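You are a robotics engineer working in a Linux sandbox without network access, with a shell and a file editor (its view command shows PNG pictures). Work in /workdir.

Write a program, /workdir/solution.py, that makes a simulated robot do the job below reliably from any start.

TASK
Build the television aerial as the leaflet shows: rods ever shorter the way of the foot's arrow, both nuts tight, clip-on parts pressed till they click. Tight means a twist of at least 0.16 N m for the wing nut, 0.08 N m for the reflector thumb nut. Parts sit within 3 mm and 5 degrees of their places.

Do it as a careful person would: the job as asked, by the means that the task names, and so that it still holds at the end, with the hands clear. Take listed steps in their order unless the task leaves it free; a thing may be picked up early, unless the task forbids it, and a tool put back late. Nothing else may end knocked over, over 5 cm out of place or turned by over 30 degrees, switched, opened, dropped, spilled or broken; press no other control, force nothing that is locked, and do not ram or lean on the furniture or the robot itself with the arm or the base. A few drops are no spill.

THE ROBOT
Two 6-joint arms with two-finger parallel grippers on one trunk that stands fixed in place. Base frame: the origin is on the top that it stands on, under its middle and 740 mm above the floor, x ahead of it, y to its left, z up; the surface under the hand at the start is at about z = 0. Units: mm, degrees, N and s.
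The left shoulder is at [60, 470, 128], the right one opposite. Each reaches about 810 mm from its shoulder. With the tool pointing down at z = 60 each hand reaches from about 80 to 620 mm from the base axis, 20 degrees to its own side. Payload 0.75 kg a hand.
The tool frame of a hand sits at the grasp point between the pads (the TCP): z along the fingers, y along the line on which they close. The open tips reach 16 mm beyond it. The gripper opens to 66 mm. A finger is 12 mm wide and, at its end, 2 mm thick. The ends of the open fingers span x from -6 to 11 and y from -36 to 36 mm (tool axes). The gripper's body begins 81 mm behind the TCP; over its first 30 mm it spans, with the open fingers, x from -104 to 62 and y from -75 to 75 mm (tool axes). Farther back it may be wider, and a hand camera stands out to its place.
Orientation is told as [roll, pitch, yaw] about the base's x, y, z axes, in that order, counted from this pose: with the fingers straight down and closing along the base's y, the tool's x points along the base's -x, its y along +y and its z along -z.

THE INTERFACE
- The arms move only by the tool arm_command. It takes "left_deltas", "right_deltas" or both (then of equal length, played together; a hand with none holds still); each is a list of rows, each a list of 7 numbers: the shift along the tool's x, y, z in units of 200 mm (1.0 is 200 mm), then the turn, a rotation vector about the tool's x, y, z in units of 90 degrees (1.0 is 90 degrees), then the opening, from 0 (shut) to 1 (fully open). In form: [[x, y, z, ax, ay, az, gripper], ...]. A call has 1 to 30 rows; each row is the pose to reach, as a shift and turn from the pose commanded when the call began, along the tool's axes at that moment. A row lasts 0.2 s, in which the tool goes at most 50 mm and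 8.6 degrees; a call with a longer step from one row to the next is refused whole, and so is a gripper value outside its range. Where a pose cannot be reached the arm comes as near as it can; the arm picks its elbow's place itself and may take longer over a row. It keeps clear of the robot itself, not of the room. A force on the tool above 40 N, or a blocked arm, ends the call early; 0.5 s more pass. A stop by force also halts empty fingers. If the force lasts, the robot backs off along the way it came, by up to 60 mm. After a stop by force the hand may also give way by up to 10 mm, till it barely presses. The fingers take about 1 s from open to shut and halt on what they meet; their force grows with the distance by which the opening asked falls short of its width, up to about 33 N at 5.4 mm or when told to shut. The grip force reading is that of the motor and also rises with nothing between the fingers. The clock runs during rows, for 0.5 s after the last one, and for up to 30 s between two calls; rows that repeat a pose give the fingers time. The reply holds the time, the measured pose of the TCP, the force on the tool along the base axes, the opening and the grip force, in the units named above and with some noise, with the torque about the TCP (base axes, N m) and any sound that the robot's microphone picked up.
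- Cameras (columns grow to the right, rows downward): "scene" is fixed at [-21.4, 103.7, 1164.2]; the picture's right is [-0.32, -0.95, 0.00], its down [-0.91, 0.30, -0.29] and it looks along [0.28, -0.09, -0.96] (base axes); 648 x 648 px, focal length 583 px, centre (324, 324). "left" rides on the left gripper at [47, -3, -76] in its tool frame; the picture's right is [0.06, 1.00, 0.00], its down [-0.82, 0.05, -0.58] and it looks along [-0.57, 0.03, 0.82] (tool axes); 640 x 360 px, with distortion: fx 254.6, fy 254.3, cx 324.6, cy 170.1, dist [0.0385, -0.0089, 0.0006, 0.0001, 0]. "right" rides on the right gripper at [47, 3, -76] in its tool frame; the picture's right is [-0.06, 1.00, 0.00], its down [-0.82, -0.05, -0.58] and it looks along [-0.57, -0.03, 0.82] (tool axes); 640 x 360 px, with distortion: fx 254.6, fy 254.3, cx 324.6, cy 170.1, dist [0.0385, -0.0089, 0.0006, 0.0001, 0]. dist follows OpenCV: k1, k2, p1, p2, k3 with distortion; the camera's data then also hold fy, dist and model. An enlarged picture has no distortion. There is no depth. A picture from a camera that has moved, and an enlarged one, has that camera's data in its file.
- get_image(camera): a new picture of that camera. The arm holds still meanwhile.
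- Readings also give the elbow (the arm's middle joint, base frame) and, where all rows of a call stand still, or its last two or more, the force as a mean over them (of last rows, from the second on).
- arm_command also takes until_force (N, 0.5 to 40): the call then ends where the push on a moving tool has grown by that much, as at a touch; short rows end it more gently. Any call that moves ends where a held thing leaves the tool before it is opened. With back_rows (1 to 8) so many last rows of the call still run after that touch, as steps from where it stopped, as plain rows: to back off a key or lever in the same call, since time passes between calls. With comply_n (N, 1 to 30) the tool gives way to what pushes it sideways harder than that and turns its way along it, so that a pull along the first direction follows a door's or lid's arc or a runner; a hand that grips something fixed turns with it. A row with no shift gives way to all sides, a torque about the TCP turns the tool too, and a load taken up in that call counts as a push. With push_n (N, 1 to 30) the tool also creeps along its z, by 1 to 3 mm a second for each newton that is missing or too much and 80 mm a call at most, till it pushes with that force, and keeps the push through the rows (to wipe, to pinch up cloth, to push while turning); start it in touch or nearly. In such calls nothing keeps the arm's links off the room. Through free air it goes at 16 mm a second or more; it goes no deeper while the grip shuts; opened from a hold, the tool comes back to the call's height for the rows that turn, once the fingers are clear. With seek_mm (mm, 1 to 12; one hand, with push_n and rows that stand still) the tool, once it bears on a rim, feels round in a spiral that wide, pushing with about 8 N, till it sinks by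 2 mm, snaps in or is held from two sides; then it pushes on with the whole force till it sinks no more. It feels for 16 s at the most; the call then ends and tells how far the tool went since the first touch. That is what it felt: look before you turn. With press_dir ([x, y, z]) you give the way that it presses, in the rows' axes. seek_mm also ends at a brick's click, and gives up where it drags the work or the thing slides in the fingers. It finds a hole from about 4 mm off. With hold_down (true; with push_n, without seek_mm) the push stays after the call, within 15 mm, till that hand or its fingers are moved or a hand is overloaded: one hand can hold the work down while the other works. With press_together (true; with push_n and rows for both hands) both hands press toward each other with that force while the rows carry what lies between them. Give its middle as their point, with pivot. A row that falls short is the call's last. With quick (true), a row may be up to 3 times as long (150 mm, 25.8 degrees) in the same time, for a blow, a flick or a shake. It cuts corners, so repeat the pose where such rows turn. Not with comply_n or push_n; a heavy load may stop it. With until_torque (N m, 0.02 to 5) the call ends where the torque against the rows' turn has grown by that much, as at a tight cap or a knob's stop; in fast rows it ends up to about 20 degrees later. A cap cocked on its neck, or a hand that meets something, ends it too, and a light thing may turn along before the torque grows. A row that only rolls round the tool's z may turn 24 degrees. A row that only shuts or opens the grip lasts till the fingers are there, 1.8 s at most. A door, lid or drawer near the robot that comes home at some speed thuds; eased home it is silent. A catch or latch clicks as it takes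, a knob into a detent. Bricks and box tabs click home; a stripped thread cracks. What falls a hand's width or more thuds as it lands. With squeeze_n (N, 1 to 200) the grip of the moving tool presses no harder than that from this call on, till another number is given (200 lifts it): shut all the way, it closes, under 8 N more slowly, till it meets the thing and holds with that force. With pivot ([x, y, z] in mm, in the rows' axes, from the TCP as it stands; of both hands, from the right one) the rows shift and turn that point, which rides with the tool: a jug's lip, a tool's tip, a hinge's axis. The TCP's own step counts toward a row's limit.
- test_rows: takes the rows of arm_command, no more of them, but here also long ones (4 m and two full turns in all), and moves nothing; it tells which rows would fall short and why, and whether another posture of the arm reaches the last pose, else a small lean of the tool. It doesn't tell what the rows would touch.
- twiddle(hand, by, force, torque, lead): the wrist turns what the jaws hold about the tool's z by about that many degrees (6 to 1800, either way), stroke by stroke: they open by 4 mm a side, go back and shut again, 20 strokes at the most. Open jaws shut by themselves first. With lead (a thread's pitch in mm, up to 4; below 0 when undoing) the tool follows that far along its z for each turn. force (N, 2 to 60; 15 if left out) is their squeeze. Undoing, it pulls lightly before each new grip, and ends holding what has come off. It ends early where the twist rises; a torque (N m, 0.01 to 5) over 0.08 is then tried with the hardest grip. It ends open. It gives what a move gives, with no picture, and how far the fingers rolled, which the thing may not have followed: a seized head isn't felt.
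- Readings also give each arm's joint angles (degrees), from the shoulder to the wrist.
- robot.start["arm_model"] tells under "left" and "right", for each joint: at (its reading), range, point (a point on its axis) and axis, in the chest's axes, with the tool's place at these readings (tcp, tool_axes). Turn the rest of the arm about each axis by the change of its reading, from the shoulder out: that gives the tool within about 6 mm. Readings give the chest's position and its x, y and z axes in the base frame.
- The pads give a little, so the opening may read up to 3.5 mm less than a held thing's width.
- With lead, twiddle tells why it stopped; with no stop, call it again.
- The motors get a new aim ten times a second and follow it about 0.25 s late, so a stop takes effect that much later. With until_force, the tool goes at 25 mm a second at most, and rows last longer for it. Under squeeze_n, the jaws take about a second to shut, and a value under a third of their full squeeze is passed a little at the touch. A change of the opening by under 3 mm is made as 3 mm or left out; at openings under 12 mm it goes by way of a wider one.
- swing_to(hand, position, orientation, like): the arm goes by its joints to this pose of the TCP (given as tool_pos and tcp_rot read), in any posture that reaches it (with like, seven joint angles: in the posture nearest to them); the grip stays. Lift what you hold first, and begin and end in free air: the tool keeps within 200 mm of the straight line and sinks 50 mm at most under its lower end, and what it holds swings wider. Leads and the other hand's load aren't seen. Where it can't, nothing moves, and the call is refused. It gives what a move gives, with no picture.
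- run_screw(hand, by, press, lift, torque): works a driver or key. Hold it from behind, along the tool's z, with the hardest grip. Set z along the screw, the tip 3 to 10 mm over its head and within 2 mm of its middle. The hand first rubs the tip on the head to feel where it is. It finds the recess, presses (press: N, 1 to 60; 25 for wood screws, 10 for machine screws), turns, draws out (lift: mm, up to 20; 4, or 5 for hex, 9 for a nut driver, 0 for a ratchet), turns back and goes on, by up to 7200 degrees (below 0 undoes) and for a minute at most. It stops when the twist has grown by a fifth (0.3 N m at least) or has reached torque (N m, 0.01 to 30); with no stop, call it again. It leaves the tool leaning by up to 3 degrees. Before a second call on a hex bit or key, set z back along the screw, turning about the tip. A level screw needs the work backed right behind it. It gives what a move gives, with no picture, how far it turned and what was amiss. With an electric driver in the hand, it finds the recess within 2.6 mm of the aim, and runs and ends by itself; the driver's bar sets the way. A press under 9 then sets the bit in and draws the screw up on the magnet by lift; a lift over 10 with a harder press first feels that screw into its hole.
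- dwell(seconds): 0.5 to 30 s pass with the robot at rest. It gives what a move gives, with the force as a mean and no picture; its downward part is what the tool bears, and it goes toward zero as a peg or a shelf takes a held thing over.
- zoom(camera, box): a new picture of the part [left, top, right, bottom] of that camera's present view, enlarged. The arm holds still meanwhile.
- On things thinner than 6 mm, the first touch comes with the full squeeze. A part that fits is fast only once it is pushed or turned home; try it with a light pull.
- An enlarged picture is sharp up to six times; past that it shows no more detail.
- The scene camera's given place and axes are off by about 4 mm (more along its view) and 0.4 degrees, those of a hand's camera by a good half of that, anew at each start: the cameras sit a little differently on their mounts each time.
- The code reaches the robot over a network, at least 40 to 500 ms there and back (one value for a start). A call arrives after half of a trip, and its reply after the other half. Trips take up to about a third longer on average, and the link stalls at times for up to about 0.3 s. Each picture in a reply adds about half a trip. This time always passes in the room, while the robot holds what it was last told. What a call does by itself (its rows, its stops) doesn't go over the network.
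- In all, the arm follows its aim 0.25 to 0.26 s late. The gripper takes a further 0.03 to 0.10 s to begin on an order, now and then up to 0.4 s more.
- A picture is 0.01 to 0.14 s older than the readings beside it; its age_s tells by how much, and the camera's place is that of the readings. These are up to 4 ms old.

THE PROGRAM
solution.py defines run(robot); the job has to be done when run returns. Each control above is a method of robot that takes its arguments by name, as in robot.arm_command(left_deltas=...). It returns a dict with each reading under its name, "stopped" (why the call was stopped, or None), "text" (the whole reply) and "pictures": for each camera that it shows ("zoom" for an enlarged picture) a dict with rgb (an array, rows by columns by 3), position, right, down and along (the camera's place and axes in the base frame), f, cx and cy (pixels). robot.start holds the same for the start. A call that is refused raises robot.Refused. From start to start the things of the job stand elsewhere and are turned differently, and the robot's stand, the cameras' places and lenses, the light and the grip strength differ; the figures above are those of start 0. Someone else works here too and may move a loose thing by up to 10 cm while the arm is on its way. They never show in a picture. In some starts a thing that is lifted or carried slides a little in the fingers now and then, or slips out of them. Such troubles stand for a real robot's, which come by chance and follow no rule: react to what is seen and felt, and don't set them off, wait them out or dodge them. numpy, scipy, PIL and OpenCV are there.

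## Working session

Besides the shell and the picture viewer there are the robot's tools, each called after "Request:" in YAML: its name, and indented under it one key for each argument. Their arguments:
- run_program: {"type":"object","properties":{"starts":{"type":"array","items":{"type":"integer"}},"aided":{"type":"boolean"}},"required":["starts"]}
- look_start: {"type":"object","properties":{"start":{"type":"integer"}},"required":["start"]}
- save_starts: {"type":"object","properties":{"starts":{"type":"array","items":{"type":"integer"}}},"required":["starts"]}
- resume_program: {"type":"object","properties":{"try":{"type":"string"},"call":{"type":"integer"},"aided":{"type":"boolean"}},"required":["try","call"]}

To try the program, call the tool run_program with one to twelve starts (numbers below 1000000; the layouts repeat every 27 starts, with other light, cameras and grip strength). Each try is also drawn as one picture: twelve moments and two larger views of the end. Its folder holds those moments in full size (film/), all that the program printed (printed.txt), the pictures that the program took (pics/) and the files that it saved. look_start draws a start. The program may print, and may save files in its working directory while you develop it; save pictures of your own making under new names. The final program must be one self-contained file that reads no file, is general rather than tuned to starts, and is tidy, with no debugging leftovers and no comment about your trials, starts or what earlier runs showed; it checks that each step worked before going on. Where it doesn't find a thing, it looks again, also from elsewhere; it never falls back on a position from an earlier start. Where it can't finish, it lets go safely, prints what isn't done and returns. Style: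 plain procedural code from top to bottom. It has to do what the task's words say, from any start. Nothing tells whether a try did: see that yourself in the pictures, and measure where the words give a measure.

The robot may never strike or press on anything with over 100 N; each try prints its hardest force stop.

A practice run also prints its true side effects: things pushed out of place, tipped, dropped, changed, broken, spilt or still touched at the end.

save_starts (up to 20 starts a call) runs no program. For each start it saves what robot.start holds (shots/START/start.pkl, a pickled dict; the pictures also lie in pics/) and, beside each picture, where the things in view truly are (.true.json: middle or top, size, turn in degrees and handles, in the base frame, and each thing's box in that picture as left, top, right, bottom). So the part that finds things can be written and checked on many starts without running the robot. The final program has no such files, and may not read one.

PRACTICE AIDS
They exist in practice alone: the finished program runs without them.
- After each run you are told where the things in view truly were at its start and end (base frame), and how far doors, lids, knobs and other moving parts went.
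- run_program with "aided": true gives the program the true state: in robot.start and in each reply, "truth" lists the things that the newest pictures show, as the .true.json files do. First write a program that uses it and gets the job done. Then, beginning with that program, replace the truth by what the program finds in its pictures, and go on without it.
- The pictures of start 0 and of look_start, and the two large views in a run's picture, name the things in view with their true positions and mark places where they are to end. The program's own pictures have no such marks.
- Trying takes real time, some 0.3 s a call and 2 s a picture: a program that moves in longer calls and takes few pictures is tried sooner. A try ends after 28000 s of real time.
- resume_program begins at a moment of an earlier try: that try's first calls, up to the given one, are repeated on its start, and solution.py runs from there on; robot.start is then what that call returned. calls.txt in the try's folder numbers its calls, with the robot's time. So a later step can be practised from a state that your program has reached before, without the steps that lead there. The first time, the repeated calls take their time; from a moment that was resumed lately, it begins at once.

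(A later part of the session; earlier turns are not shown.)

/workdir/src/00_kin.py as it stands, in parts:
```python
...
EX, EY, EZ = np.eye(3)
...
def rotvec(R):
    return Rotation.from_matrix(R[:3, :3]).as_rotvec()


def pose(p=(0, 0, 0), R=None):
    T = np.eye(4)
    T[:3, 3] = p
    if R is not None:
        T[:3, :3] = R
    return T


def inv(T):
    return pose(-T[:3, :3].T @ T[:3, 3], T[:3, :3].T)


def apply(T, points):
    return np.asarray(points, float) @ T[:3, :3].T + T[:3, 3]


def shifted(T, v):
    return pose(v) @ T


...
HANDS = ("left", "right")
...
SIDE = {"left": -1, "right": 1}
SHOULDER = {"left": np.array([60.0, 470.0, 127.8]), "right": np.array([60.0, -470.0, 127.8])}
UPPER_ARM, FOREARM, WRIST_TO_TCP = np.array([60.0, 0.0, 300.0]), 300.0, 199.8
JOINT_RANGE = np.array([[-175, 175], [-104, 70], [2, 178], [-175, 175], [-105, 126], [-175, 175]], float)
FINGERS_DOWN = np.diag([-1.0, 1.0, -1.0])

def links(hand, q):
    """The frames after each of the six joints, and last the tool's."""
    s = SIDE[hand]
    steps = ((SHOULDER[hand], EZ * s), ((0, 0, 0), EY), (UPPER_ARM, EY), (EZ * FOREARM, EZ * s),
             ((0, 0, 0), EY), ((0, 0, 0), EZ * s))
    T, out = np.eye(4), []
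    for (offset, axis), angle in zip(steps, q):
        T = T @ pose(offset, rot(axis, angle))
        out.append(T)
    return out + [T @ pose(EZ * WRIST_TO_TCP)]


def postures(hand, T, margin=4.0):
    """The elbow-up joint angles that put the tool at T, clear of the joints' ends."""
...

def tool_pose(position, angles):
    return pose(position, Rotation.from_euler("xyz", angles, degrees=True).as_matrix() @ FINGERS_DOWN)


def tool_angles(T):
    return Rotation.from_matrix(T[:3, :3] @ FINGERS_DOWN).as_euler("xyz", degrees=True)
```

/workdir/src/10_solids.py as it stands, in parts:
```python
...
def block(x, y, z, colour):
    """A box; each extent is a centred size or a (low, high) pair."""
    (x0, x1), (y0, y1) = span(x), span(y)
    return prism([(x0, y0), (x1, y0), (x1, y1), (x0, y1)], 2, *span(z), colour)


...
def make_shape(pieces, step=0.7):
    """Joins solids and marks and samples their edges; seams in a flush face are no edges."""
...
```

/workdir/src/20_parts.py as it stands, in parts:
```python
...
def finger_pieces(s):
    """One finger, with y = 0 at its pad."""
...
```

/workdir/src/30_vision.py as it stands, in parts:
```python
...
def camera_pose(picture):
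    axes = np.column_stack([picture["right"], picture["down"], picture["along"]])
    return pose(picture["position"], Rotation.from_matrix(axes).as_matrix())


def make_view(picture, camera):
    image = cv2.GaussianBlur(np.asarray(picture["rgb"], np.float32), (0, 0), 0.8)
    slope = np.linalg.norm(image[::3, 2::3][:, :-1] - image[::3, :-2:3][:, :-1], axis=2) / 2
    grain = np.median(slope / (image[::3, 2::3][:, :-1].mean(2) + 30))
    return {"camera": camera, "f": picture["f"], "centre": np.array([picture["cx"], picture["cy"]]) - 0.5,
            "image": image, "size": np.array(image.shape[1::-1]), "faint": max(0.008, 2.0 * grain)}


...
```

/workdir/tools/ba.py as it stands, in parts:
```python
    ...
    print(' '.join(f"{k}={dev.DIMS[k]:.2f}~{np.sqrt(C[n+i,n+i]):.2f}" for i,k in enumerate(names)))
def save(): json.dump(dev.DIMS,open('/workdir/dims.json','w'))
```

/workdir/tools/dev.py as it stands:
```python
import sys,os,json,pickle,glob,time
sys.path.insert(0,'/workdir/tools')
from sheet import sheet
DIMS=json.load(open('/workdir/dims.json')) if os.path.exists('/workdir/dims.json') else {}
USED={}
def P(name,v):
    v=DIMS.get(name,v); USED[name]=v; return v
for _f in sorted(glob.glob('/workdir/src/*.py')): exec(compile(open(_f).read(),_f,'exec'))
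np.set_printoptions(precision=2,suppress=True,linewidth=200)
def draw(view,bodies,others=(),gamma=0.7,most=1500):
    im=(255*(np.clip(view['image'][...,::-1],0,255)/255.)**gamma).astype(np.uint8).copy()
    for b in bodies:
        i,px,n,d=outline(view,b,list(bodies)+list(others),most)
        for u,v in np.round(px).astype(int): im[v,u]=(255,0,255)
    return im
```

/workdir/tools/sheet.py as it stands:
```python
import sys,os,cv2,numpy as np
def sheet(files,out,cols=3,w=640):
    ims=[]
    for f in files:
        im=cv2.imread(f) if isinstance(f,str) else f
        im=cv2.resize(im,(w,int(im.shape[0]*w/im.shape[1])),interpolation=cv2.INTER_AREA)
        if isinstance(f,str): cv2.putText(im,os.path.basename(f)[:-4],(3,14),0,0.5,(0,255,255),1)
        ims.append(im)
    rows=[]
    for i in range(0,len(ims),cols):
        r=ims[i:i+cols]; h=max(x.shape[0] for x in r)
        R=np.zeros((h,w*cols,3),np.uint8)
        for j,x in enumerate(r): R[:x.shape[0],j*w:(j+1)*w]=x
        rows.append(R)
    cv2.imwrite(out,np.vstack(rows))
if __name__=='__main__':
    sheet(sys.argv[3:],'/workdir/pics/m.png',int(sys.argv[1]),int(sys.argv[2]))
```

```bash
cd /workdir && cat > /tmp/a6b.py <<'E'
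import sys; sys.path.insert(0,'/workdir/tools')
from dev import *
L=pickle.load(open('runs/006_start1/survey.pkl','rb'))
h='right'; pq=None
for k,l in enumerate(L):
    r=l['reply']; T=tool_pose(r[h+'_tool_pos'],r[h+'_tcp_rot']); c=l['cmd']
    qr=postures(h,T)[0]; qc=postures(h,c)[0]
    if pq is None: pq=(qr,qc)
    print(str(k).rjust(2),l['tag'].ljust(5),'dcmd',qc-pq[1],'dread',qr-pq[0],'read-cmd',qr-qc, np.delete(r[h+'_joint angles'],2)-qr)
    pq=(qr,qc)
print(qc)
print(r['text'])
E
python /tmp/a6b.py | sed 's/  */ /g'
```

```text
 0 start dcmd [0. 0. 0. 0. 0. 0.] dread [0. 0. 0. 0. 0. 0.] read-cmd [ 0.06 0.19 -0.08 0.07 0.42 -0.07] [-0. 0.14 -0.08 0.03 0.01 0.03]
 1 dwell dcmd [0. 0. 0. 0. 0. 0.] dread [-0.02 0.04 0.13 -0. -0.18 -0.02] read-cmd [ 0.04 0.24 0.05 0.07 0.25 -0.09] [ 0.02 0.1 -0.12 0.03 0.08 0.05]
 2 step dcmd [-0.08 0.15 -0.2 0. 0.05 -0.08] dread [-0.03 0.05 -0.02 0.05 0.06 -0.06] read-cmd [ 0.09 0.13 0.23 0.12 0.26 -0.07] [ 0.05 0.15 -0.1 -0.02 0.03 0.01]
 3 step dcmd [-0.08 0.15 -0.2 0. 0.05 -0.08] dread [-0.11 0.27 -0.01 -0.09 0.01 -0.07] read-cmd [ 0.06 0.25 0.42 0.03 0.22 -0.06] [-0.04 0.08 -0.09 0.07 0.01 -0.03]
 4 step dcmd [-0.08 0.15 -0.2 0. 0.05 -0.08] dread [0. 0. 0. 0. 0. 0.] read-cmd [0.14 0.1 0.62 0.03 0.18 0.02] [-0.04 0.18 -0.09 0.07 0.01 -0.13]
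 5 step dcmd [-0.15 0.3 -0.4 0. 0.1 -0.15] dread [-0.09 0.2 -0.1 0.05 -0.02 -0.11] read-cmd [0.2 0. 0.92 0.09 0.06 0.06] [ 0.04 0.08 -0.09 0.01 0.03 -0.12]
 6 step dcmd [-0.38 0.75 -1. 0. 0.25 -0.38] dread [-0.46 0.75 -1.02 -0.01 0.27 -0.45] read-cmd [ 0.12 0. 0.89 0.08 0.08 -0.02] [ 0. 0.13 -0.17 0.02 0.06 -0.06]
 7 step dcmd [ 0.07 -0.15 0.2 0. -0.05 0.07] dread [-0. 0.04 -0.05 -0. 0.01 -0. ] read-cmd [ 0.04 0.19 0.64 0.08 0.15 -0.09] [ 0. 0.09 -0.11 0.02 0.04 -0.06]
 8 step dcmd [ 0.07 -0.15 0.2 0. -0.05 0.07] dread [-0.01 0.01 -0.03 -0. 0.02 -0.01] read-cmd [-0.04 0.35 0.41 0.08 0.22 -0.17] [ 0.01 0.08 -0.08 0.02 0.02 -0.05]
 9 step dcmd [ 0.08 -0.15 0.2 0. -0.05 0.08] dread [0. 0. 0. 0. 0. 0.] read-cmd [-0.11 0.5 0.21 0.08 0.27 -0.25] [ 0.01 0.18 -0.08 0.02 0.02 -0.05]
10 step dcmd [ 0.15 -0.3 0.4 0. -0.1 0.15] dread [ 0.09 0.01 -0.01 0. 0. 0.08] read-cmd [-0.18 0.81 -0.2 0.08 0.37 -0.32] [ 0.02 0.07 -0.07 0.02 0.02 0.06]
11 step dcmd [ 0.38 -0.75 0.99 0. -0.24 0.38] dread [ 0.41 -0.07 1.15 -0.06 -0.37 0.53] read-cmd [-0.15 1.49 -0.04 0.02 0.25 -0.17] [ 0.01 0.14 -0.12 0.08 -0.02 -0.17]
12 step dcmd [ 0.14 0.08 -0.11 0. 0.03 0.14] dread [ 0.19 -0.03 0.02 0.01 0.01 0.19] read-cmd [-0.1 1.38 0.09 0.02 0.23 -0.12] [-0.08 0.07 -0.04 0.08 -0.03 -0.16]
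13 step dcmd [ 0.14 0.08 -0.11 0. 0.03 0.14] dread [ 0.14 0.02 0.01 0. -0.03 0.14] read-cmd [-0.1 1.32 0.21 0.03 0.17 -0.12] [-0.03 0.05 -0.06 0.07 0.01 -0.1 ]
14 step dcmd [ 0.14 0.08 -0.11 0. 0.03 0.14] dread [ 0.07 -0.03 0.02 0. 0.01 0.06] read-cmd [-0.17 1.21 0.34 0.03 0.15 -0.2 ] [ 0.01 0.08 -0.07 0.07 -0. -0.07]
15 step dcmd [ 0.28 0.17 -0.22 0. 0.05 0.28] dread [ 0.09 -0.05 0.01 0. 0.05 0.09] read-cmd [-0.37 0.99 0.56 0.03 0.15 -0.39] [ 0.02 0.03 -0.08 0.07 -0.05 -0.05]
16 step dcmd [ 0.7 0.42 -0.56 0. 0.14 0.7 ] dread [ 0.75 -0.04 -0.32 0.05 -0. 0.64] read-cmd [-0.31 0.52 0.81 0.08 0.01 -0.45] [ 0.07 0.07 -0.06 0.02 0.05 0.01]
17 step dcmd [-0.14 -0.09 0.11 0. -0.03 -0.14] dread [-0. 0.02 -0.07 -0. 0.05 -0. ] read-cmd [-0.17 0.63 0.63 0.08 0.09 -0.32] [0.07 0.05 0.01 0.02 0. 0.01]
18 step dcmd [-0.14 -0.09 0.11 0. -0.03 -0.14] dread [ 0.01 0.01 -0.05 0. 0.04 0.01] read-cmd [-0.03 0.72 0.46 0.08 0.16 -0.17] [ 0.06 0.04 -0.04 0.02 -0.04 0.01]
19 step dcmd [-0.14 -0.08 0.11 0. -0.03 -0.14] dread [ 0.02 -0.04 0.05 -0.05 -0.1 0.04] read-cmd [0.13 0.77 0.4 0.03 0.09 0.01] [ 0.04 0.08 -0.09 0.07 0.06 -0.04]
20 step dcmd [-0.28 -0.17 0.22 0. -0.05 -0.28] dread [-0.15 -0.02 0.05 -0. -0.03 -0.15] read-cmd [0.26 0.91 0.23 0.02 0.11 0.14] [-0.01 0.1 -0.14 0.08 0.09 -0.09]
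21 step dcmd [-0.71 -0.42 0.55 0. -0.13 -0.71] dread [-0.87 -0.02 0.36 0.04 -0.02 -0.79] read-cmd [0.1 1.31 0.04 0.07 0.22 0.06] [-0.04 0.13 -0.1 0.03 0.11 -0.1 ]
22 step dcmd [ 0. -0.08 -0.1 0. 0.19 0. ] dread [ 0.01 -0.03 -0.05 0. 0.08 0.01] read-cmd [0.11 1.36 0.09 0.07 0.11 0.08] [-0.05 0.05 -0.05 0.03 0.03 -0.11]
23 step dcmd [ 0. -0.08 -0.1 0. 0.19 0. ] dread [ 0.02 -0.27 0.03 -0.06 0.15 -0.06] read-cmd [0.13 1.18 0.23 0.01 0.07 0.02] [-0.07 0.12 -0.08 0.09 -0.01 -0.06]
24 step dcmd [ 0. -0.08 -0.1 0. 0.19 0. ] dread [-0.04 0.02 -0.02 0.01 0.23 -0.04] read-cmd [ 0.1 1.28 0.31 0.02 0.11 -0.02] [-0.04 0.1 -0.06 0.08 -0.04 -0.02]
25 step dcmd [ 0. -0.16 -0.21 0. 0.37 0. ] dread [-0.02 -0.08 0.05 0.06 0.34 -0.05] read-cmd [ 0.08 1.36 0.57 0.08 0.08 -0.07] [-0.02 0.18 -0.11 0.02 0.02 -0.07]
26 step dcmd [ 0. -0.4 -0.54 0. 0.93 0. ] dread [-0.03 -0.34 -0.68 -0.05 1.15 -0.01] read-cmd [ 0.05 1.42 0.43 0.04 0.3 -0.08] [ 0.01 0.12 -0.04 0.06 -0.03 -0.06]
27 step dcmd [ 0. 0.08 0.11 0. -0.19 0. ] dread [ 0.03 -0.05 -0.02 -0.05 -0.02 0.05] read-cmd [ 0.08 1.29 0.3 -0.01 0.47 -0.03] [-0.02 0.17 -0.11 0.11 -0.02 -0.11]
28 step dcmd [ 0. 0.08 0.11 0. -0.19 0. ] dread [ 0. 0.03 -0.09 0.04 -0.08 -0.01] read-cmd [ 0.08 1.24 0.1 0.03 0.57 -0.05] [-0.02 0.04 -0.03 0.07 -0.04 -0.09]
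29 step dcmd [ 0. 0.08 0.11 0. -0.19 0. ] dread [-0. 0. -0.05 -0.01 -0.18 0.01] read-cmd [ 0.08 1.17 -0.05 0.02 0.59 -0.04] [-0.02 0.04 0.02 0.08 -0.06 -0.1 ]
30 step dcmd [ 0. 0.16 0.21 0. -0.37 0. ] dread [-0.02 -0.08 0.08 -0.02 -0.44 -0.01] read-cmd [ 0.06 0.93 -0.19 0. 0.52 -0.05] [ 0. 0.12 -0.05 0.1 -0.02 -0.09]
31 step dcmd [ 0. 0.41 0.52 0. -0.93 0. ] dread [-0.09 -0. 0.25 0.02 -0.83 -0.09] read-cmd [-0.03 0.51 -0.46 0.03 0.62 -0.14] [-0.01 0.12 -0.1 0.07 0.01 -0.1 ]
32 turn dcmd [-0.5 -0.28 0.38 0.99 -0.56 -0.94] dread [-0.1 0.04 0.34 0.49 -0.39 -0.42] read-cmd [ 0.37 0.83 -0.5 -0.47 0.79 0.38] [-0.01 0.08 -0.04 0.08 -0. -0.18]
33 turn dcmd [-0.5 -0.27 0.37 1. -0.55 -0.96] dread [-0.7 -0.02 0.64 1.14 -1.03 -1.11] read-cmd [ 0.17 1.08 -0.23 -0.33 0.32 0.22] [-0.01 0.11 -0.08 0.04 0.03 -0.17]
34 turn dcmd [-1.53 -0.76 1.12 3.13 -1.56 -3.02] dread [-1.61 -0.39 0.99 3.12 -1.5 -3.08] read-cmd [ 0.09 1.44 -0.36 -0.33 0.38 0.16] [ 0. 0.1 -0.07 0.01 -0.08 -0.09]
35 turn dcmd [ 0.51 0.24 -0.37 -1.06 0.5 1.03] dread [ 0.13 -0.04 0.22 -0.61 -0.18 0.59] read-cmd [-0.29 1.16 0.23 0.12 -0.3 -0.27] [-0.03 0.14 -0.09 0.02 0. -0.08]
36 turn dcmd [ 0.51 0.25 -0.37 -1.04 0.52 1.01] dread [ 0.75 -0.02 -0.02 -1.19 0.59 1.52] read-cmd [-0.06 0.89 0.58 -0.03 -0.23 0.24] [ 0.02 0.16 -0.07 0.01 0.01 0. ]
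37 turn dcmd [ 1.51 0.82 -1.12 -3.01 1.65 2.88] dread [ 1.27 0.18 -1.01 -2.8 1.86 2.46] read-cmd [-0.3 0.25 0.7 0.19 -0.02 -0.18] [ 0.06 0.08 -0.06 0.01 -0.05 0.04]
38 turn dcmd [-0.27 0.53 -0.69 0.53 1.04 -0.5 ] dread [ 0.15 0.11 -0.18 0.13 0.69 0.1 ] read-cmd [ 0.13 -0.16 1.21 -0.21 -0.37 0.41] [ 0. 0.07 -0.08 -0.01 0.06 -0.05]
39 turn dcmd [-0.26 0.53 -0.69 0.51 1.04 -0.47] dread [-0.22 0.85 -0.96 0.56 1.31 -0.77] read-cmd [ 0.17 0.16 0.93 -0.16 -0.1 0.11] [ 0.03 0.12 -0.02 0.03 -0.05 0.02]
40 turn dcmd [-0.77 1.63 -2.05 1.43 3.12 -1.3 ] dread [-0.82 1.46 -1.88 1.32 2.7 -1.34] read-cmd [ 0.12 -0.01 1.11 -0.27 -0.51 0.07] [ 0.04 0.06 -0.14 0.01 0.04 -0.04]
41 turn dcmd [ 0.25 -0.55 0.68 -0.46 -1.04 0.41] dread [ 0.01 0. -0.07 -0.18 -0.52 0.18] read-cmd [-0.13 0.54 0.36 0.01 0. -0.16] [ 0.04 0.16 -0.08 -0.01 -0.04 -0.12]
42 turn dcmd [ 0.26 -0.54 0.68 -0.48 -1.04 0.43] dread [-0.01 -0. 0.39 -0.28 -0.7 0.19] read-cmd [-0.39 1.08 0.06 0.2 0.35 -0.41] [ 0.05 0.06 -0.06 -0.03 -0.04 -0.01]
43 turn dcmd [ 0.79 -1.59 2.06 -1.53 -3.12 1.42] dread [ 0.68 -1.24 2. -1.32 -3.17 1.33] read-cmd [-0.5 1.43 0.01 0.41 0.3 -0.5 ] [-0.04 0.1 -0.07 -0.01 0.03 -0.04]
44 turn dcmd [ 0. 0. 0. 0. 0. -1.] dread [ 0.16 -0.3 0.46 -0.29 -0.6 -0.81] read-cmd [-0.34 1.13 0.47 0.12 -0.3 -0.3 ] [-0. 0.1 -0.13 -0.02 0.13 -0.14]
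45 turn dcmd [ 0. 0. 0. 0. 0. -1.] dread [ 0.08 -0.09 0.02 0.04 0.39 -0.63] read-cmd [-0.26 1.04 0.48 0.16 0.09 0.06] [ 0.02 0.19 -0.14 -0.06 0.04 -0. ]
46 turn dcmd [ 0. 0. 0. 0. 0. -3.] dread [ 0.1 -0.03 -0.03 -0.08 -0.16 -2.86] read-cmd [-0.15 1.01 0.45 0.08 -0.07 0.21] [ 0.01 0.12 -0.11 0.02 -0. -0.14]
47 turn dcmd [ 0. 0. 0. -0. 0. 1.] dread [ 0. -0.02 0.01 0.01 0.01 0.4 ] read-cmd [-0.15 0.99 0.46 0.09 -0.06 -0.4 ] [ 0.01 0.14 -0.02 0.01 -0.01 -0.04]
48 turn dcmd [ 0. 0. 0. -0. 0. 1.] dread [ 0.01 -0.01 -0.01 -0.02 0.15 1.12] read-cmd [-0.14 0.98 0.45 0.07 0.09 -0.27] [-0. 0.15 -0.11 0.03 0.04 -0.06]
49 turn dcmd [ 0. 0. 0. -0. 0. 3.] dread [ 0.22 0.03 -0.06 -0.25 0.08 3.33] read-cmd [ 0.08 1.02 0.38 -0.18 0.17 0.05] [-0.02 0.02 -0.04 -0.02 -0.04 -0.09]
50 big dcmd [-1.48 3.01 -4.04 0. 1.02 -1.48] dread [-1.48 2.38 -3.84 0.25 0.87 -1.58] read-cmd [ 0.09 0.39 0.58 0.06 0.02 -0.04] [ 0.06 0.13 -0.1 0.04 0.09 -0.11]
51 dwell dcmd [0. 0. 0. 0. 0. 0.] dread [ 0.01 0.07 -0.17 0. 0.09 0.01] read-cmd [ 0.09 0.46 0.41 0.06 0.11 -0.04] [-0.05 0.16 -0.14 0.04 0.1 -0.12]
52 big dcmd [ 3.12 -5.99 7.87 -0. -1.87 3.12] dread [ 2.96 -4.98 7.12 -0. -1.65 3.06] read-cmd [-0.07 1.48 -0.34 0.06 0.34 -0.1 ] [-0.01 0.13 -0.05 0.04 -0.06 -0.08]
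53 dwell dcmd [0. 0. 0. 0. 0. 0.] dread [ 0.04 -0.06 0.11 0. -0.06 0.04] read-cmd [-0.02 1.42 -0.22 0.06 0.28 -0.06] [-0.06 0.09 -0.07 0.04 0. -0.12]
54 big dcmd [ 1.13 4.69 -6.11 0. 1.41 1.13] dread [ 1.02 3.39 -4.96 0.02 0.98 1.02] read-cmd [-0.12 0.12 0.92 0.08 -0.16 -0.16] [ 0.02 0.1 -0.11 0.02 0.02 -0.04]
55 dwell dcmd [0. 0. 0. 0. 0. 0.] dread [ 0.01 0.07 -0.13 -0. 0.07 -0.09] read-cmd [-0.12 0.19 0.79 0.08 -0.09 -0.26] [ 0.01 0.13 -0.08 0.02 -0.04 0.05]
56 big dcmd [-5.68 -3.28 4.31 0. -1.03 -5.68] dread [-5.58 -2.18 3.51 -0. -0.7 -5.48] read-cmd [-0.01 1.3 -0.01 0.08 0.24 -0.06] [-0.01 0.11 -0.09 0.02 -0.04 0.04]
57 dwell dcmd [0. 0. 0. 0. 0. 0.] dread [-0.03 -0.14 0.14 -0.05 -0.09 -0.11] read-cmd [-0.05 1.16 0.13 0.02 0.15 -0.17] [ 0.03 0.14 -0.12 0.08 0.05 -0.06]
58 big dcmd [ 2.92 -0.68 -5.39 0. 6.07 2.92] dread [ 2.59 -0.58 -4.7 -0.01 5.78 2.59] read-cmd [-0.38 1.25 0.81 0.01 -0.14 -0.5 ] [-0.06 0.13 -0.12 0.09 0.07 -0.04]
59 dwell dcmd [0. 0. 0. 0. 0. 0.] dread [ 0.01 0. -0.17 0. 0.17 0.01] read-cmd [-0.37 1.26 0.64 0.01 0.03 -0.49] [-0.07 0.12 -0.05 0.09 0. -0.05]
60 big dcmd [ 0. 2.25 3.35 -0. -5.6 0. ] dread [ 0.15 1.46 2.57 0. -5.5 0.26] read-cmd [-0.22 0.47 -0.14 0.02 0.13 -0.23] [-0.02 0.07 -0.12 -0.02 0. -0.11]
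61 dwell dcmd [0. 0. 0. 0. 0. 0.] dread [ 0.01 0.02 0.06 0. -0.08 0.01] read-cmd [-0.21 0.49 -0.08 0.02 0.05 -0.22] [-0.03 0.15 -0.08 -0.02 -0.02 -0.12]
[ 28.74 4.67 111.46 -0. 63.87 28.74]
clock: 76.7
left_tool_pos: [330.2, 122.3, 221.4]
left_tcp_rot: [0.6, 0.8, -0.2]
left_wrist_force: [0.6, 0.7, 0.5]
left_mean force: [0.07, 0.04, 0.11]
left_ft_torque: [-0.04, 0.02, 0.01]
left_grip_width: 66.1
left_gripper_force: 0.0
left_joint angles: [52.1, 17.0, 0.0, 68.4, 0.3, 95.6, 51.8]
left_elbow: [149.1, 356.1, 397.1]
right_tool_pos: [370.6, -301.1, 87.4]
right_tcp_rot: [-0.2, 0.4, 0.0]
right_wrist_force: [0.5, 0.1, 2.2]
right_mean force: [0.31, -0.16, 1.98]
right_ft_torque: [-0.02, 0.14, 0.02]
right_grip_width: 66.1
right_gripper_force: 0.1
right_joint angles: [28.5, 5.3, 0.0, 111.3, 0.0, 63.9, 28.4]
right_elbow: [135.8, -429.1, 421.1]
chest position: [0.1, 0.1, 127.9]
chest axes: [[1.0, 0.0, 0.0], [0.0, 1.0, 0.0], [0.0, 0.0, 1.0]]
```

```bash
cd /workdir && cat > /tmp/g.py <<'E'
import sys; sys.path.insert(0,'/workdir/tools')
from dev import *
L=pickle.load(open('runs/005_start1/survey.pkl','rb'))
for i,l in enumerate(L):
    if i>=62: print(i,l['hand'],l['tag'],l['pic']['rgb'].shape,[l['reply'][h+k] for h in HANDS for k in('_tool_pos','_tcp_rot','_grip_width')])
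D=pickle.load(open('runs/004_start1/tiles.pkl','rb'))
for t in D['truth']: print(t)
E
python /tmp/g.py; cat tools/sheet.py; cat shots/0/pics/*scene.true.json | head -c 1500
```

```text
62 right tip (358, 640, 3) [[300.2, 150.7, 244.7], [0.6, 0.6, 0.0], 66.1, [201.8, -264.5, 115.5], [0.6, 0.8, 90.3], 66.1]
63 right hole (358, 640, 3) [[300.2, 150.7, 244.7], [0.6, 0.6, 0.0], 66.1, [201.8, -264.5, 115.5], [0.6, 0.8, 90.3], 66.1]
64 right own (358, 640, 3) [[300.2, 150.6, 244.7], [0.6, 0.6, 0.0], 66.1, [202.5, -263.8, 115.5], [0.6, 0.7, 90.2], 0.0]
65 right own (358, 640, 3) [[300.2, 150.6, 244.6], [0.6, 0.6, 0.0], 66.1, [202.7, -263.5, 115.6], [0.5, 0.7, 90.2], 12.9]
66 right own (358, 640, 3) [[300.2, 150.6, 244.6], [0.6, 0.6, 0.0], 66.1, [202.9, -263.4, 115.3], [0.5, 0.8, 90.1], 33.0]
67 right own (358, 640, 3) [[300.2, 150.5, 244.5], [0.6, 0.6, 0.0], 66.1, [203.1, -263.3, 115.5], [0.5, 0.8, 90.1], 66.1]
68 right gripper (358, 640, 3) [[299.8, 121.1, 244.2], [0.7, 0.6, -0.1], 66.1, [298.0, -180.6, 249.0], [2.4, -53.9, 88.3], 66.1]
69 right fingers (358, 640, 3) [[299.8, 121.1, 244.2], [0.7, 0.6, -0.1], 66.1, [298.0, -180.6, 249.0], [2.4, -53.9, 88.3], 66.1]
70 right gripper (358, 640, 3) [[300.3, 120.7, 244.3], [0.7, 0.6, -0.1], 0.0, [298.3, -180.2, 249.7], [2.3, -54.0, 88.4], 66.1]
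71 right fingers (358, 640, 3) [[300.3, 120.7, 244.3], [0.7, 0.6, -0.1], 0.0, [298.3, -180.2, 249.7], [2.3, -54.0, 88.4], 66.1]
72 right gripper (358, 640, 3) [[299.9, 120.3, 244.0], [0.6, -0.8, 89.6], 0.0, [298.7, -180.3, 250.5], [2.1, -54.1, 88.5], 66.1]
73 right fingers (358, 640, 3) [[299.9, 120.3, 244.0], [0.6, -0.8, 89.6], 0.0, [298.7, -180.3, 250.5], [2.1, -54.1, 88.5], 66.1]
74 right gripper (358, 640, 3) [[299.6, 120.2, 243.9], [0.7, -0.8, 90.0], 65.5, [298.9, -180.3, 251.0], [2.0, -54.1, 88.6], 66.1]
75 right fingers (358, 640, 3) [[299.6, 120.2, 243.9], [0.7, -0.8, 90.0], 65.5, [298.9, -180.3, 251.0], [2.0, -54.1, 88.6], 66.1]
76 right gripper (358, 640, 3) [[299.4, 120.5, 243.9], [-0.8, 0.9, -89.9], 65.5, [299.0, -180.3, 251.2], [1.8, -54.2, 88.7], 66.1]
77 right fingers (358, 640, 3) [[299.4, 120.5, 243.9], [-0.8, 0.9, -89.9], 65.5, [299.0, -180.3, 251.2], [1.8, -54.2, 88.7], 66.1]
78 right gripper (358, 640, 3) [[299.9, 119.9, 244.1], [1.0, -0.1, 44.8], 65.5, [299.1, -180.2, 251.6], [1.7, -54.2, 88.7], 66.1]
79 right fingers (358, 640, 3) [[299.9, 119.9, 244.1], [1.0, -0.1, 44.8], 65.5, [299.1, -180.2, 251.6], [1.7, -54.2, 88.7], 66.1]
aerial boom
boom clamp
reflector grid
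balun board
aerial mast
wing nut
red aerial rod
orange aerial rod
yellow aerial rod
green aerial rod
blue aerial rod
white aerial rod
reflector thumb nut
dipole loop
grey dipole lid
red dust cap
import sys,os,cv2,numpy as np
def sheet(files,out,cols=3,w=640):
    ims=[]
    for f in files:
        im=cv2.imread(f) if isinstance(f,str) else f
        im=cv2.resize(im,(w,int(im.shape[0]*w/im.shape[1])),interpolation=cv2.INTER_AREA)
        if isinstance(f,str): cv2.putText(im,os.path.basename(f)[:-4],(3,14),0,0.5,(0,255,255),1)
        ims.append(im)
    rows=[]
    for i in range(0,len(ims),cols):
        r=ims[i:i+cols]; h=max(x.shape[0] for x in r)
        R=np.zeros((h,w*cols,3),np.uint8)
        for j,x in enumerate(r): R[:x.shape[0],j*w:(j+1)*w]=x
        rows.append(R)
    cv2.imwrite(out,np.vstack(rows))
if __name__=='__main__':
    sheet(sys.argv[3:],'/workdir/pics/m.png',int(sys.argv[1]),int(sys.argv[2]))
{"time_s": 0.0, "things": [{"name": "aerial boom", "centre": [103.0, -77.0, 12.0], "size": [420.0, 15.0, 24.0], "yaw": -95.0, "tilt": 0, "foot_top_z": [0.0, 25.0], "box": [285, 382, 493, 439]}, {"name": "boom clamp", "centre": [158.0, -344.0, 10.0], "size": [30.0, 22.0, 11.0], "yaw": 174.0, "tilt": 17, "foot_top_z": [0.0, 20.0], "box": [497, 336, 512, 353]}, {"name": "reflector grid", "centre": [411.0, 456.0, 58.0], "size": [50.0, 250.0, 100.0], "yaw": 97.0, "tilt": 0, "foot_top_z": [8.0, 108.0], "box": [62, 275, 114, 392]}, {"name": "balun board", "centre": [400.0, 285.0, 24.0], "size": [31.0, 37.0, 31.0], "yaw": -90.0, "tilt": 0, "foot_top_z": [8.0, 39.0], "box": [166, 317, 184, 338]}, {"name": "aerial mast", "centre": [151.0, 312.0, 15.0], "size": [64.0, 22.0, 121.0], "yaw": 7.0, "tilt": 87, "foot_top_z": [-5.0, 34.0], "box": [160, 424, 221, 467]}, {"name": "wing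 nut", "centre": [229.0, -373.0, 15.0], "size": [36.0, 14.0, 17.0], "yaw": 19.0, "tilt": 90, "foot_top_z": [8.0, 22.0], "box": [498, 299, 512, 314]}, {"name": "red aerial rod", "centre": [385.0, -330.0, 21.0], "size": [14.0, 200.0, 25.0], "yaw": -90.0, "tilt": 0, "foot_top_z": [8.0, 33.0], "box": [445, 217, 477, 288]}, {"name": "orange aerial rod", "centre": [385.0, -225.0, 21.0], "size": [14.0, 188.0, 25.0], "yaw": -90.0, "tilt": 0, "foot_top_z": [8.0, 33.0], "box": [395, 220, 429, 300]}, {"name": "yellow aerial rod", "centre": [385.0, -400.0, 21.0], "size": [14.0, 176.0, 25.0], "yaw": -90.0, "tilt": 0, "foot_top_
```

```bash
cd /workdir && cat > /tmp/g.py <<'E'
import sys; sys.path.insert(0,'/workdir/tools')
from dev import *
L=pickle.load(open('runs/005_start1/survey.pkl','rb'))
ims=[]
boxes=[((-22,22),150,(-105,-81)),((28,72),46,(-105,-62)),((-104,-20),60,(-200,-100)),((-35,35),70,(-200,-105))]
for i in (68,72,76,78):
    l=L[i]; r=l['reply']; T=tool_pose(r['left_tool_pos'],r['left_tcp_rot']); cam={'T':camera_pose(l['pic'])}
    v=make_view(l['pic'],cam); w=r['left_grip_width']/2
    bodies=[{'T':T@pose(EY*s*w),'shape':make_shape(finger_pieces(s))} for s in(1,-1)]
    sh=np.zeros(2)
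    fit([v],bodies,[cam],[tie(None,cam,10,5)],search=25)
    ims.append(draw(v,bodies+[{'T':T,'shape':make_shape([block(*b,'black') for b in boxes])}],gamma=0.5,most=4000))
sheet(ims,'pics/m.png',2,640)
E
python /tmp/g.py && ls runs/002_start1/pics runs/003_start1/pics | head -40
```

```text
runs/002_start1/pics:
000_left.json
000_left.png
000_right.json
000_right.png
000_scene.json
000_scene.png
003_scene.json
003_scene.png
004_zoom.json
004_zoom.png
005_zoom.json
005_zoom.png
006_zoom.json
006_zoom.png
007_zoom.json
007_zoom.png
008_zoom.json
008_zoom.png
009_zoom.json
009_zoom.png
010_zoom.json
010_zoom.png
011_zoom.json
011_zoom.png
012_zoom.json
012_zoom.png
013_zoom.json
013_zoom.png
014_zoom.json
014_zoom.png

runs/003_start1/pics:
000_left.json
000_left.png
000_right.json
000_right.png
000_scene.json
000_scene.png
003_left.json
```

View /workdir/pics/m.png

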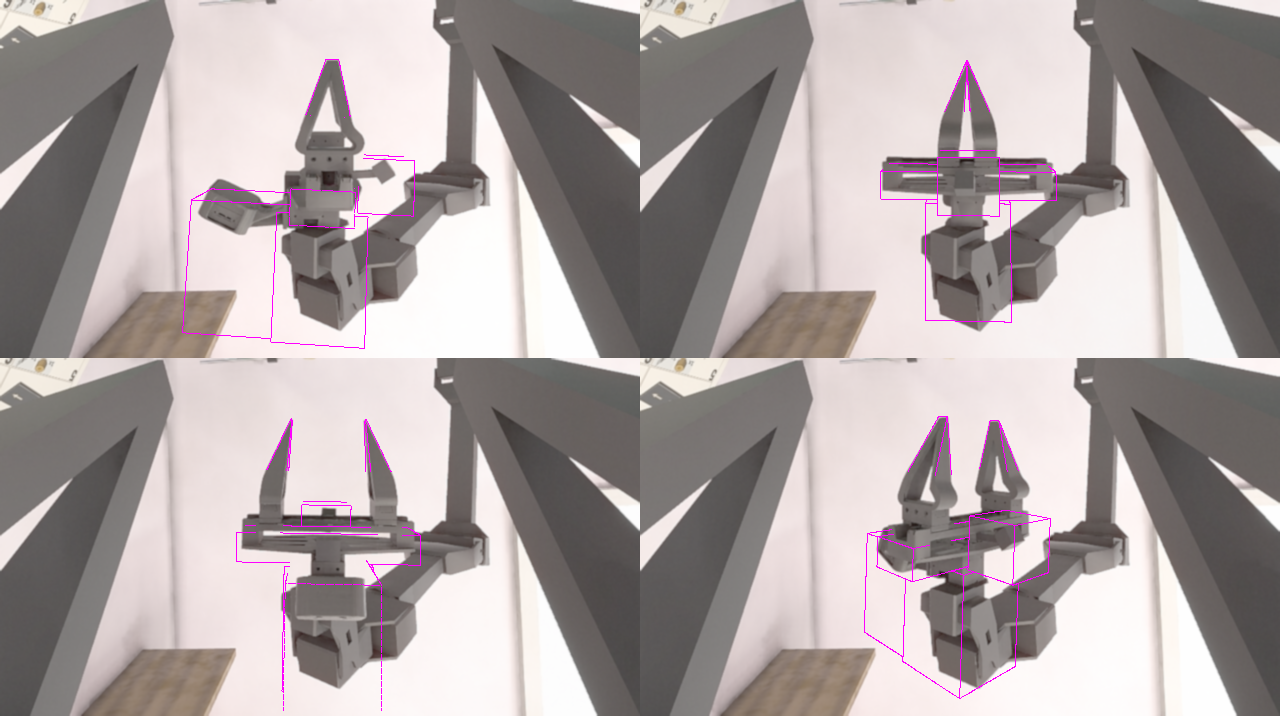

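```bash
cd /workdir && cat > /tmp/l.py <<'E'
import sys; sys.path.insert(0,'/workdir/tools')
from dev import *
p=json.load(open('start0/pics/000_scene.json')); print(p)
C=camera_pose(p)
def ray(u,v): return C[:3,:3]@np.array([(u-324)/583,(v-324)/583,1])
def at(u,v,ax,val): r=ray(u,v); return C[:3,3]+r*(val-C[ax,3])/r[ax]
bl,br=at(190,263,2,0),at(373,209,2,0); print(bl,br)
print(at(140,133,1,bl[1]),at(362,76,1,br[1]))
E
python /tmp/l.py; python - <<'E'
import json,glob
for s in range(20):
    f=glob.glob(f'/workdir/shots/{s}/pics/*scene.true.json')[0]
    T=json.load(open(f))['things']
    print(s,[(t['name'],t['centre'],t['yaw'],t['size']) for t in T if not any(k in t['name'] for k in('rod','nut','boom','mast','dipole','reflector','balun','cap'))])
E
```

```text
{'position': [-21.4, 103.7, 1164.2], 'right': [-0.3187, -0.9478, 0.0], 'down': [-0.9062, 0.3047, -0.2931], 'along': [0.2778, -0.0934, -0.9561], 'f': 582.9, 'cx': 324.0, 'cy': 324.0, 'age_s': 0.032}
[539.53 220.15   0.  ] [ 535.62 -198.51    0.  ]
[721.1  220.15 218.54] [ 660.39 -198.51  282.  ]
0 []
1 [('aerial foot', [365.0, 30.0, 28.0], -90.0, [240.0, 110.0, 40.0])]
2 []
3 []
4 []
5 []
6 []
7 [('aerial foot', [365.0, -70.0, 28.0], -90.0, [240.0, 110.0, 40.0])]
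8 [('aerial foot', [365.0, 30.0, 28.0], -90.0, [240.0, 110.0, 40.0])]
9 []
10 [('white lead plug', [434.0, -493.0, 13.0], 179.0, [9.0, 27.0, 20.0])]Traceback (most recent call last):
  File "<stdin>", line 5, in <module>
KeyError: 'yaw'
```

```bash
cd /workdir && python tools/sheet.py 3 430 runs/002_start1/pics/00[4-9]_zoom.png runs/002_start1/pics/01[0-4]_zoom.png; ls runs/002_start1/pics | wc -l
```

```text
30
```

View /workdir/pics/m.png

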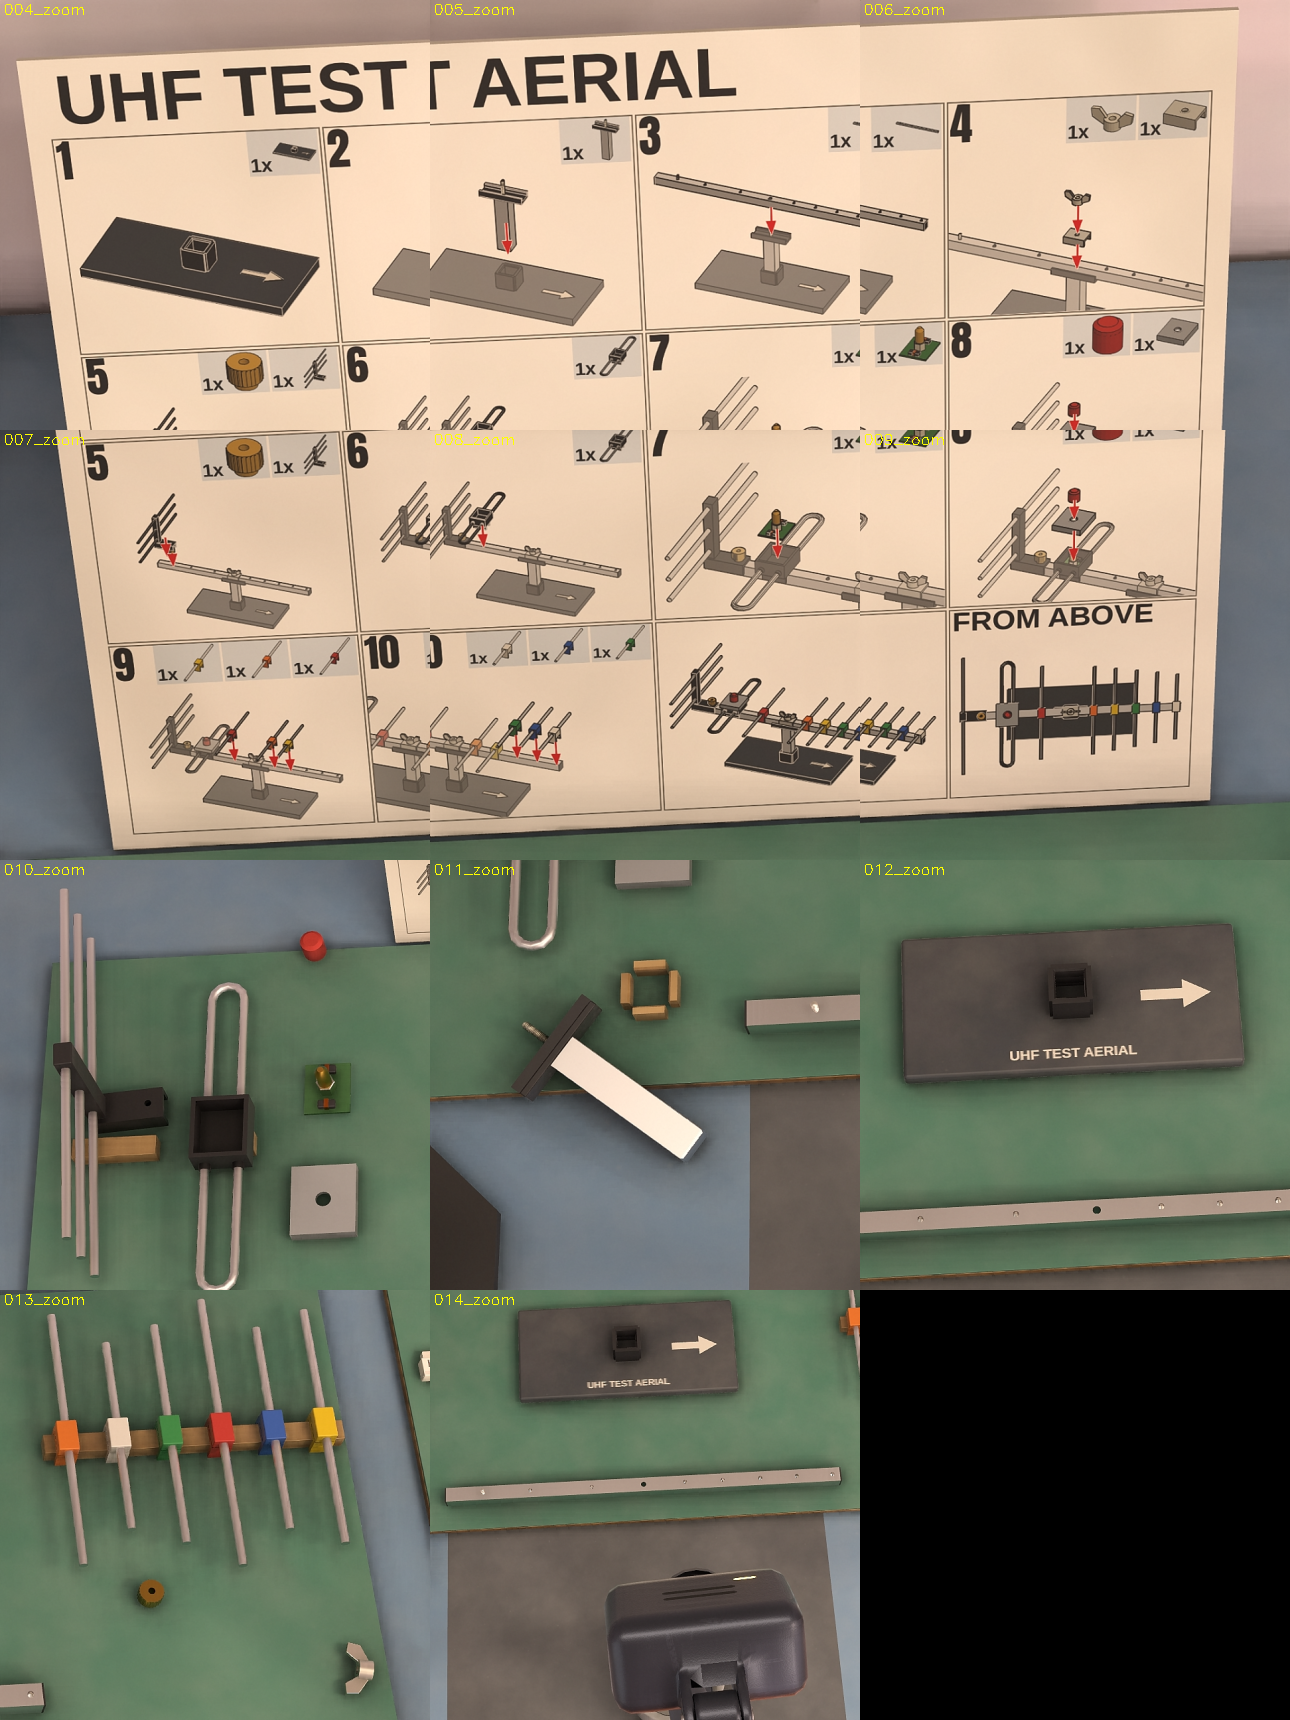

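```bash
cd /workdir && python - <<'E'
s=open('src/00_kin.py').read()
a=s.index('def links(hand, q):'); b=s.index('def tool_pose(')
new='''def joint_turn(axis, degrees):
    """Turns about the y (1) or z (2) axis, for any array of angles."""
    i, j = (axis + 1) % 3, (axis + 2) % 3
    T = np.zeros(np.shape(degrees) + (4, 4))
    T[..., 3, 3] = T[..., axis, axis] = 1
    T[..., i, i] = T[..., j, j] = np.cos(np.radians(degrees))
    T[..., j, i] = np.sin(np.radians(degrees))
    T[..., i, j] = -T[..., j, i]
    return T


def links(hand, q):
    """The frames after each of the six joints, and last the tool's (q may hold many postures)."""
    s, q = SIDE[hand], np.asarray(q, float)
    steps = ((SHOULDER[hand], 2, s), (0, 1, 1), (UPPER_ARM, 1, 1), (EZ * FOREARM, 2, s), (0, 1, 1), (0, 2, s))
    T, out = np.eye(4), []
    for joint, (offset, axis, sign) in enumerate(steps):
        T = T @ pose(offset) @ joint_turn(axis, sign * q[..., joint])
        out.append(T)
    return out + [T @ pose(EZ * WRIST_TO_TCP)]


def posture(hand, T):
    """The elbow-up joint angles that put the tool at T (one pose or many)."""
    w = T[..., :3, 3] - WRIST_TO_TCP * T[..., :3, 2] - SHOULDER[hand]
    upper, reach = np.linalg.norm(UPPER_ARM), np.linalg.norm(w, axis=-1)
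    crank = np.degrees(np.arctan2(UPPER_ARM[0], UPPER_ARM[2]))
    bend = np.degrees(np.arccos(np.clip((reach ** 2 - upper ** 2 - FOREARM ** 2) / (2 * upper * FOREARM), -1, 1)))
    rise = np.degrees(np.arccos(np.clip((reach ** 2 + upper ** 2 - FOREARM ** 2) / (2 * upper * reach), -1, 1)))
    q1 = np.degrees(np.arctan2(w[..., 1], w[..., 0]))
    q2 = np.degrees(np.arctan2(np.hypot(w[..., 0], w[..., 1]), w[..., 2])) - rise - crank
    q3 = bend + crank
    W = joint_turn(1, -q2 - q3) @ joint_turn(2, -q1) @ T
    q4 = np.degrees(np.arctan2(W[..., 1, 2], W[..., 0, 2]))
    q5 = np.degrees(np.arccos(np.clip(W[..., 2, 2], -1, 1)))
    q6 = np.degrees(np.arctan2(W[..., 2, 1], -W[..., 2, 0]))
    return np.stack([SIDE[hand] * q1, q2, q3, SIDE[hand] * q4, q5, SIDE[hand] * q6], -1)


def joint_room(q):
    """How many degrees the posture keeps from the ends of the working range."""
    return np.minimum(q - JOINT_RANGE[:, 0], JOINT_RANGE[:, 1] - q).min(-1)


'''
s=s[:a]+new+s[b:]
s=s.replace("JOINT_RANGE = np.array([[-175, 175], [-104, 70], [2, 178], [-175, 175], [-105, 126], [-175, 175]], float)","JOINT_RANGE = np.array([[-120, 130], [-70, 68], [22, 165], [-110, 110], [8, 123], [-171, 171]], float)")
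s=s.replace("return np.asarray(points, float) @ T[:3, :3].T + T[:3, 3]","return np.asarray(points, float) @ T[:3, :3].T + T[:3, 3]")
open('src/00_kin.py','w').write(s)
E
cat > tools/build.py <<'E'
"""build.py [extra.py ...]: concatenates src/*.py (dims baked in) and the extra files into solution.py"""
import sys,glob,re,json
D=json.load(open('/workdir/dims.json'))
def bake(m):
    v=round(float(D.get(m.group(1),m.group(2))),1); return str(int(v)) if v==int(v) else str(v)
s=''.join(open(f).read() for f in sorted(glob.glob('/workdir/src/*.py'))+sys.argv[1:])
s=re.sub(r"P\('(\w+)', *(-?[\d.]+)\)",bake,s)
compile(s,'solution.py','exec'); open('/workdir/solution.py','w').write(s); print(len(s.splitlines()),'lines')
E
mkdir -p exp && cat > exp/settle.py <<'E'

import pickle
def run(robot):
    np.set_printoptions(precision=2,suppress=True,linewidth=200)
    R={}; sent={}; log=[]
    def keep(r): R.update(r); return r
    def read(h): return tool_pose(R[h+'_tool_pos'],R[h+'_tcp_rot'])
    def sw(h,T):
        q=posture(h,T); sent[h]=T
        return keep(robot.swing_to(hand=h,position=T[:3,3].tolist(),orientation=tool_angles(T).tolist(),like=[q[0],q[1],0,q[2],q[3],q[4],q[5]]))
    def play(h,qs,**kw):
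        Ts=links(h,np.array(qs))[-1]; rows=[]
        for T in Ts:
            D=inv(sent[h])@T; rows.append([*(D[:3,3]/200),*(rotvec(D)/(np.pi/2)),1.0])
        keep(robot.arm_command(**{h+'_deltas':rows},**kw)); sent[h]=Ts[-1]
        e=posture(h,read(h))-qs[-1]; log.append((h,np.array(qs),dict(R))); return e
    rng=np.random.default_rng(0); h='right'
    sw('left',tool_pose([300,400,280],[0,0,0]))
    for P0 in ([370,-300,150],[365,30,160],[250,-330,100]):
        T0=tool_pose(P0,[0,0,0]); sw(h,T0); q0=posture(h,T0)
        s=np.array([1,1,-1,1,1,1.]); E=[]
        play(h,[q0-s*1.5])
        for k in range(4):
            sg=s*(1 if k%2==0 else -1)
            E.append(play(h,[q0+sg*a for a in(-.5,.5,1.5,1.5,1.5,1.5)]))
        print(P0,np.array(E))
        d=(E[3]-E[2])*s/2; bias=(E[3]+E[2])/2; print('d',d,'bias',bias)
        for eps in (0.15,0.4):
          for trial in range(3):
            T=shifted(T0,rng.uniform(-2,2,3)); q=posture(h,T); low=posture(h,shifted(T,[0,0,-15])); s=np.where(low>=q,1.,-1.); errs=[]
            for it in range(3):
                e=play(h,[q-bias-s*(d+eps)]*2+[q-bias]+[q-bias+s*d]*3)
                err=posture(h,read(h))-q; errs.append(read(h)[:3,3]-T[:3,3])
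                if it<2: bias=bias+err
            play(h,[q+(low-q)*t-bias+s*d for t in np.linspace(0.2,1,5)]); errs.append(read(h)[:3,3]-T[:3,3]+[0,0,15])
            play(h,[q-bias-s*d]*2)
            print(eps,*errs)
    print(robot.test_rows(right_deltas=[[0,0,0,0,0,0,1],[-1,0,0,0,0,0,1],[-4,0,0,0,0,0,1],[0.6,1.6,0,0,0,0,1]]))
    pickle.dump(log,open('log.pkl','wb'))
E
python tools/build.py exp/settle.py
```

```text
609 lines
```

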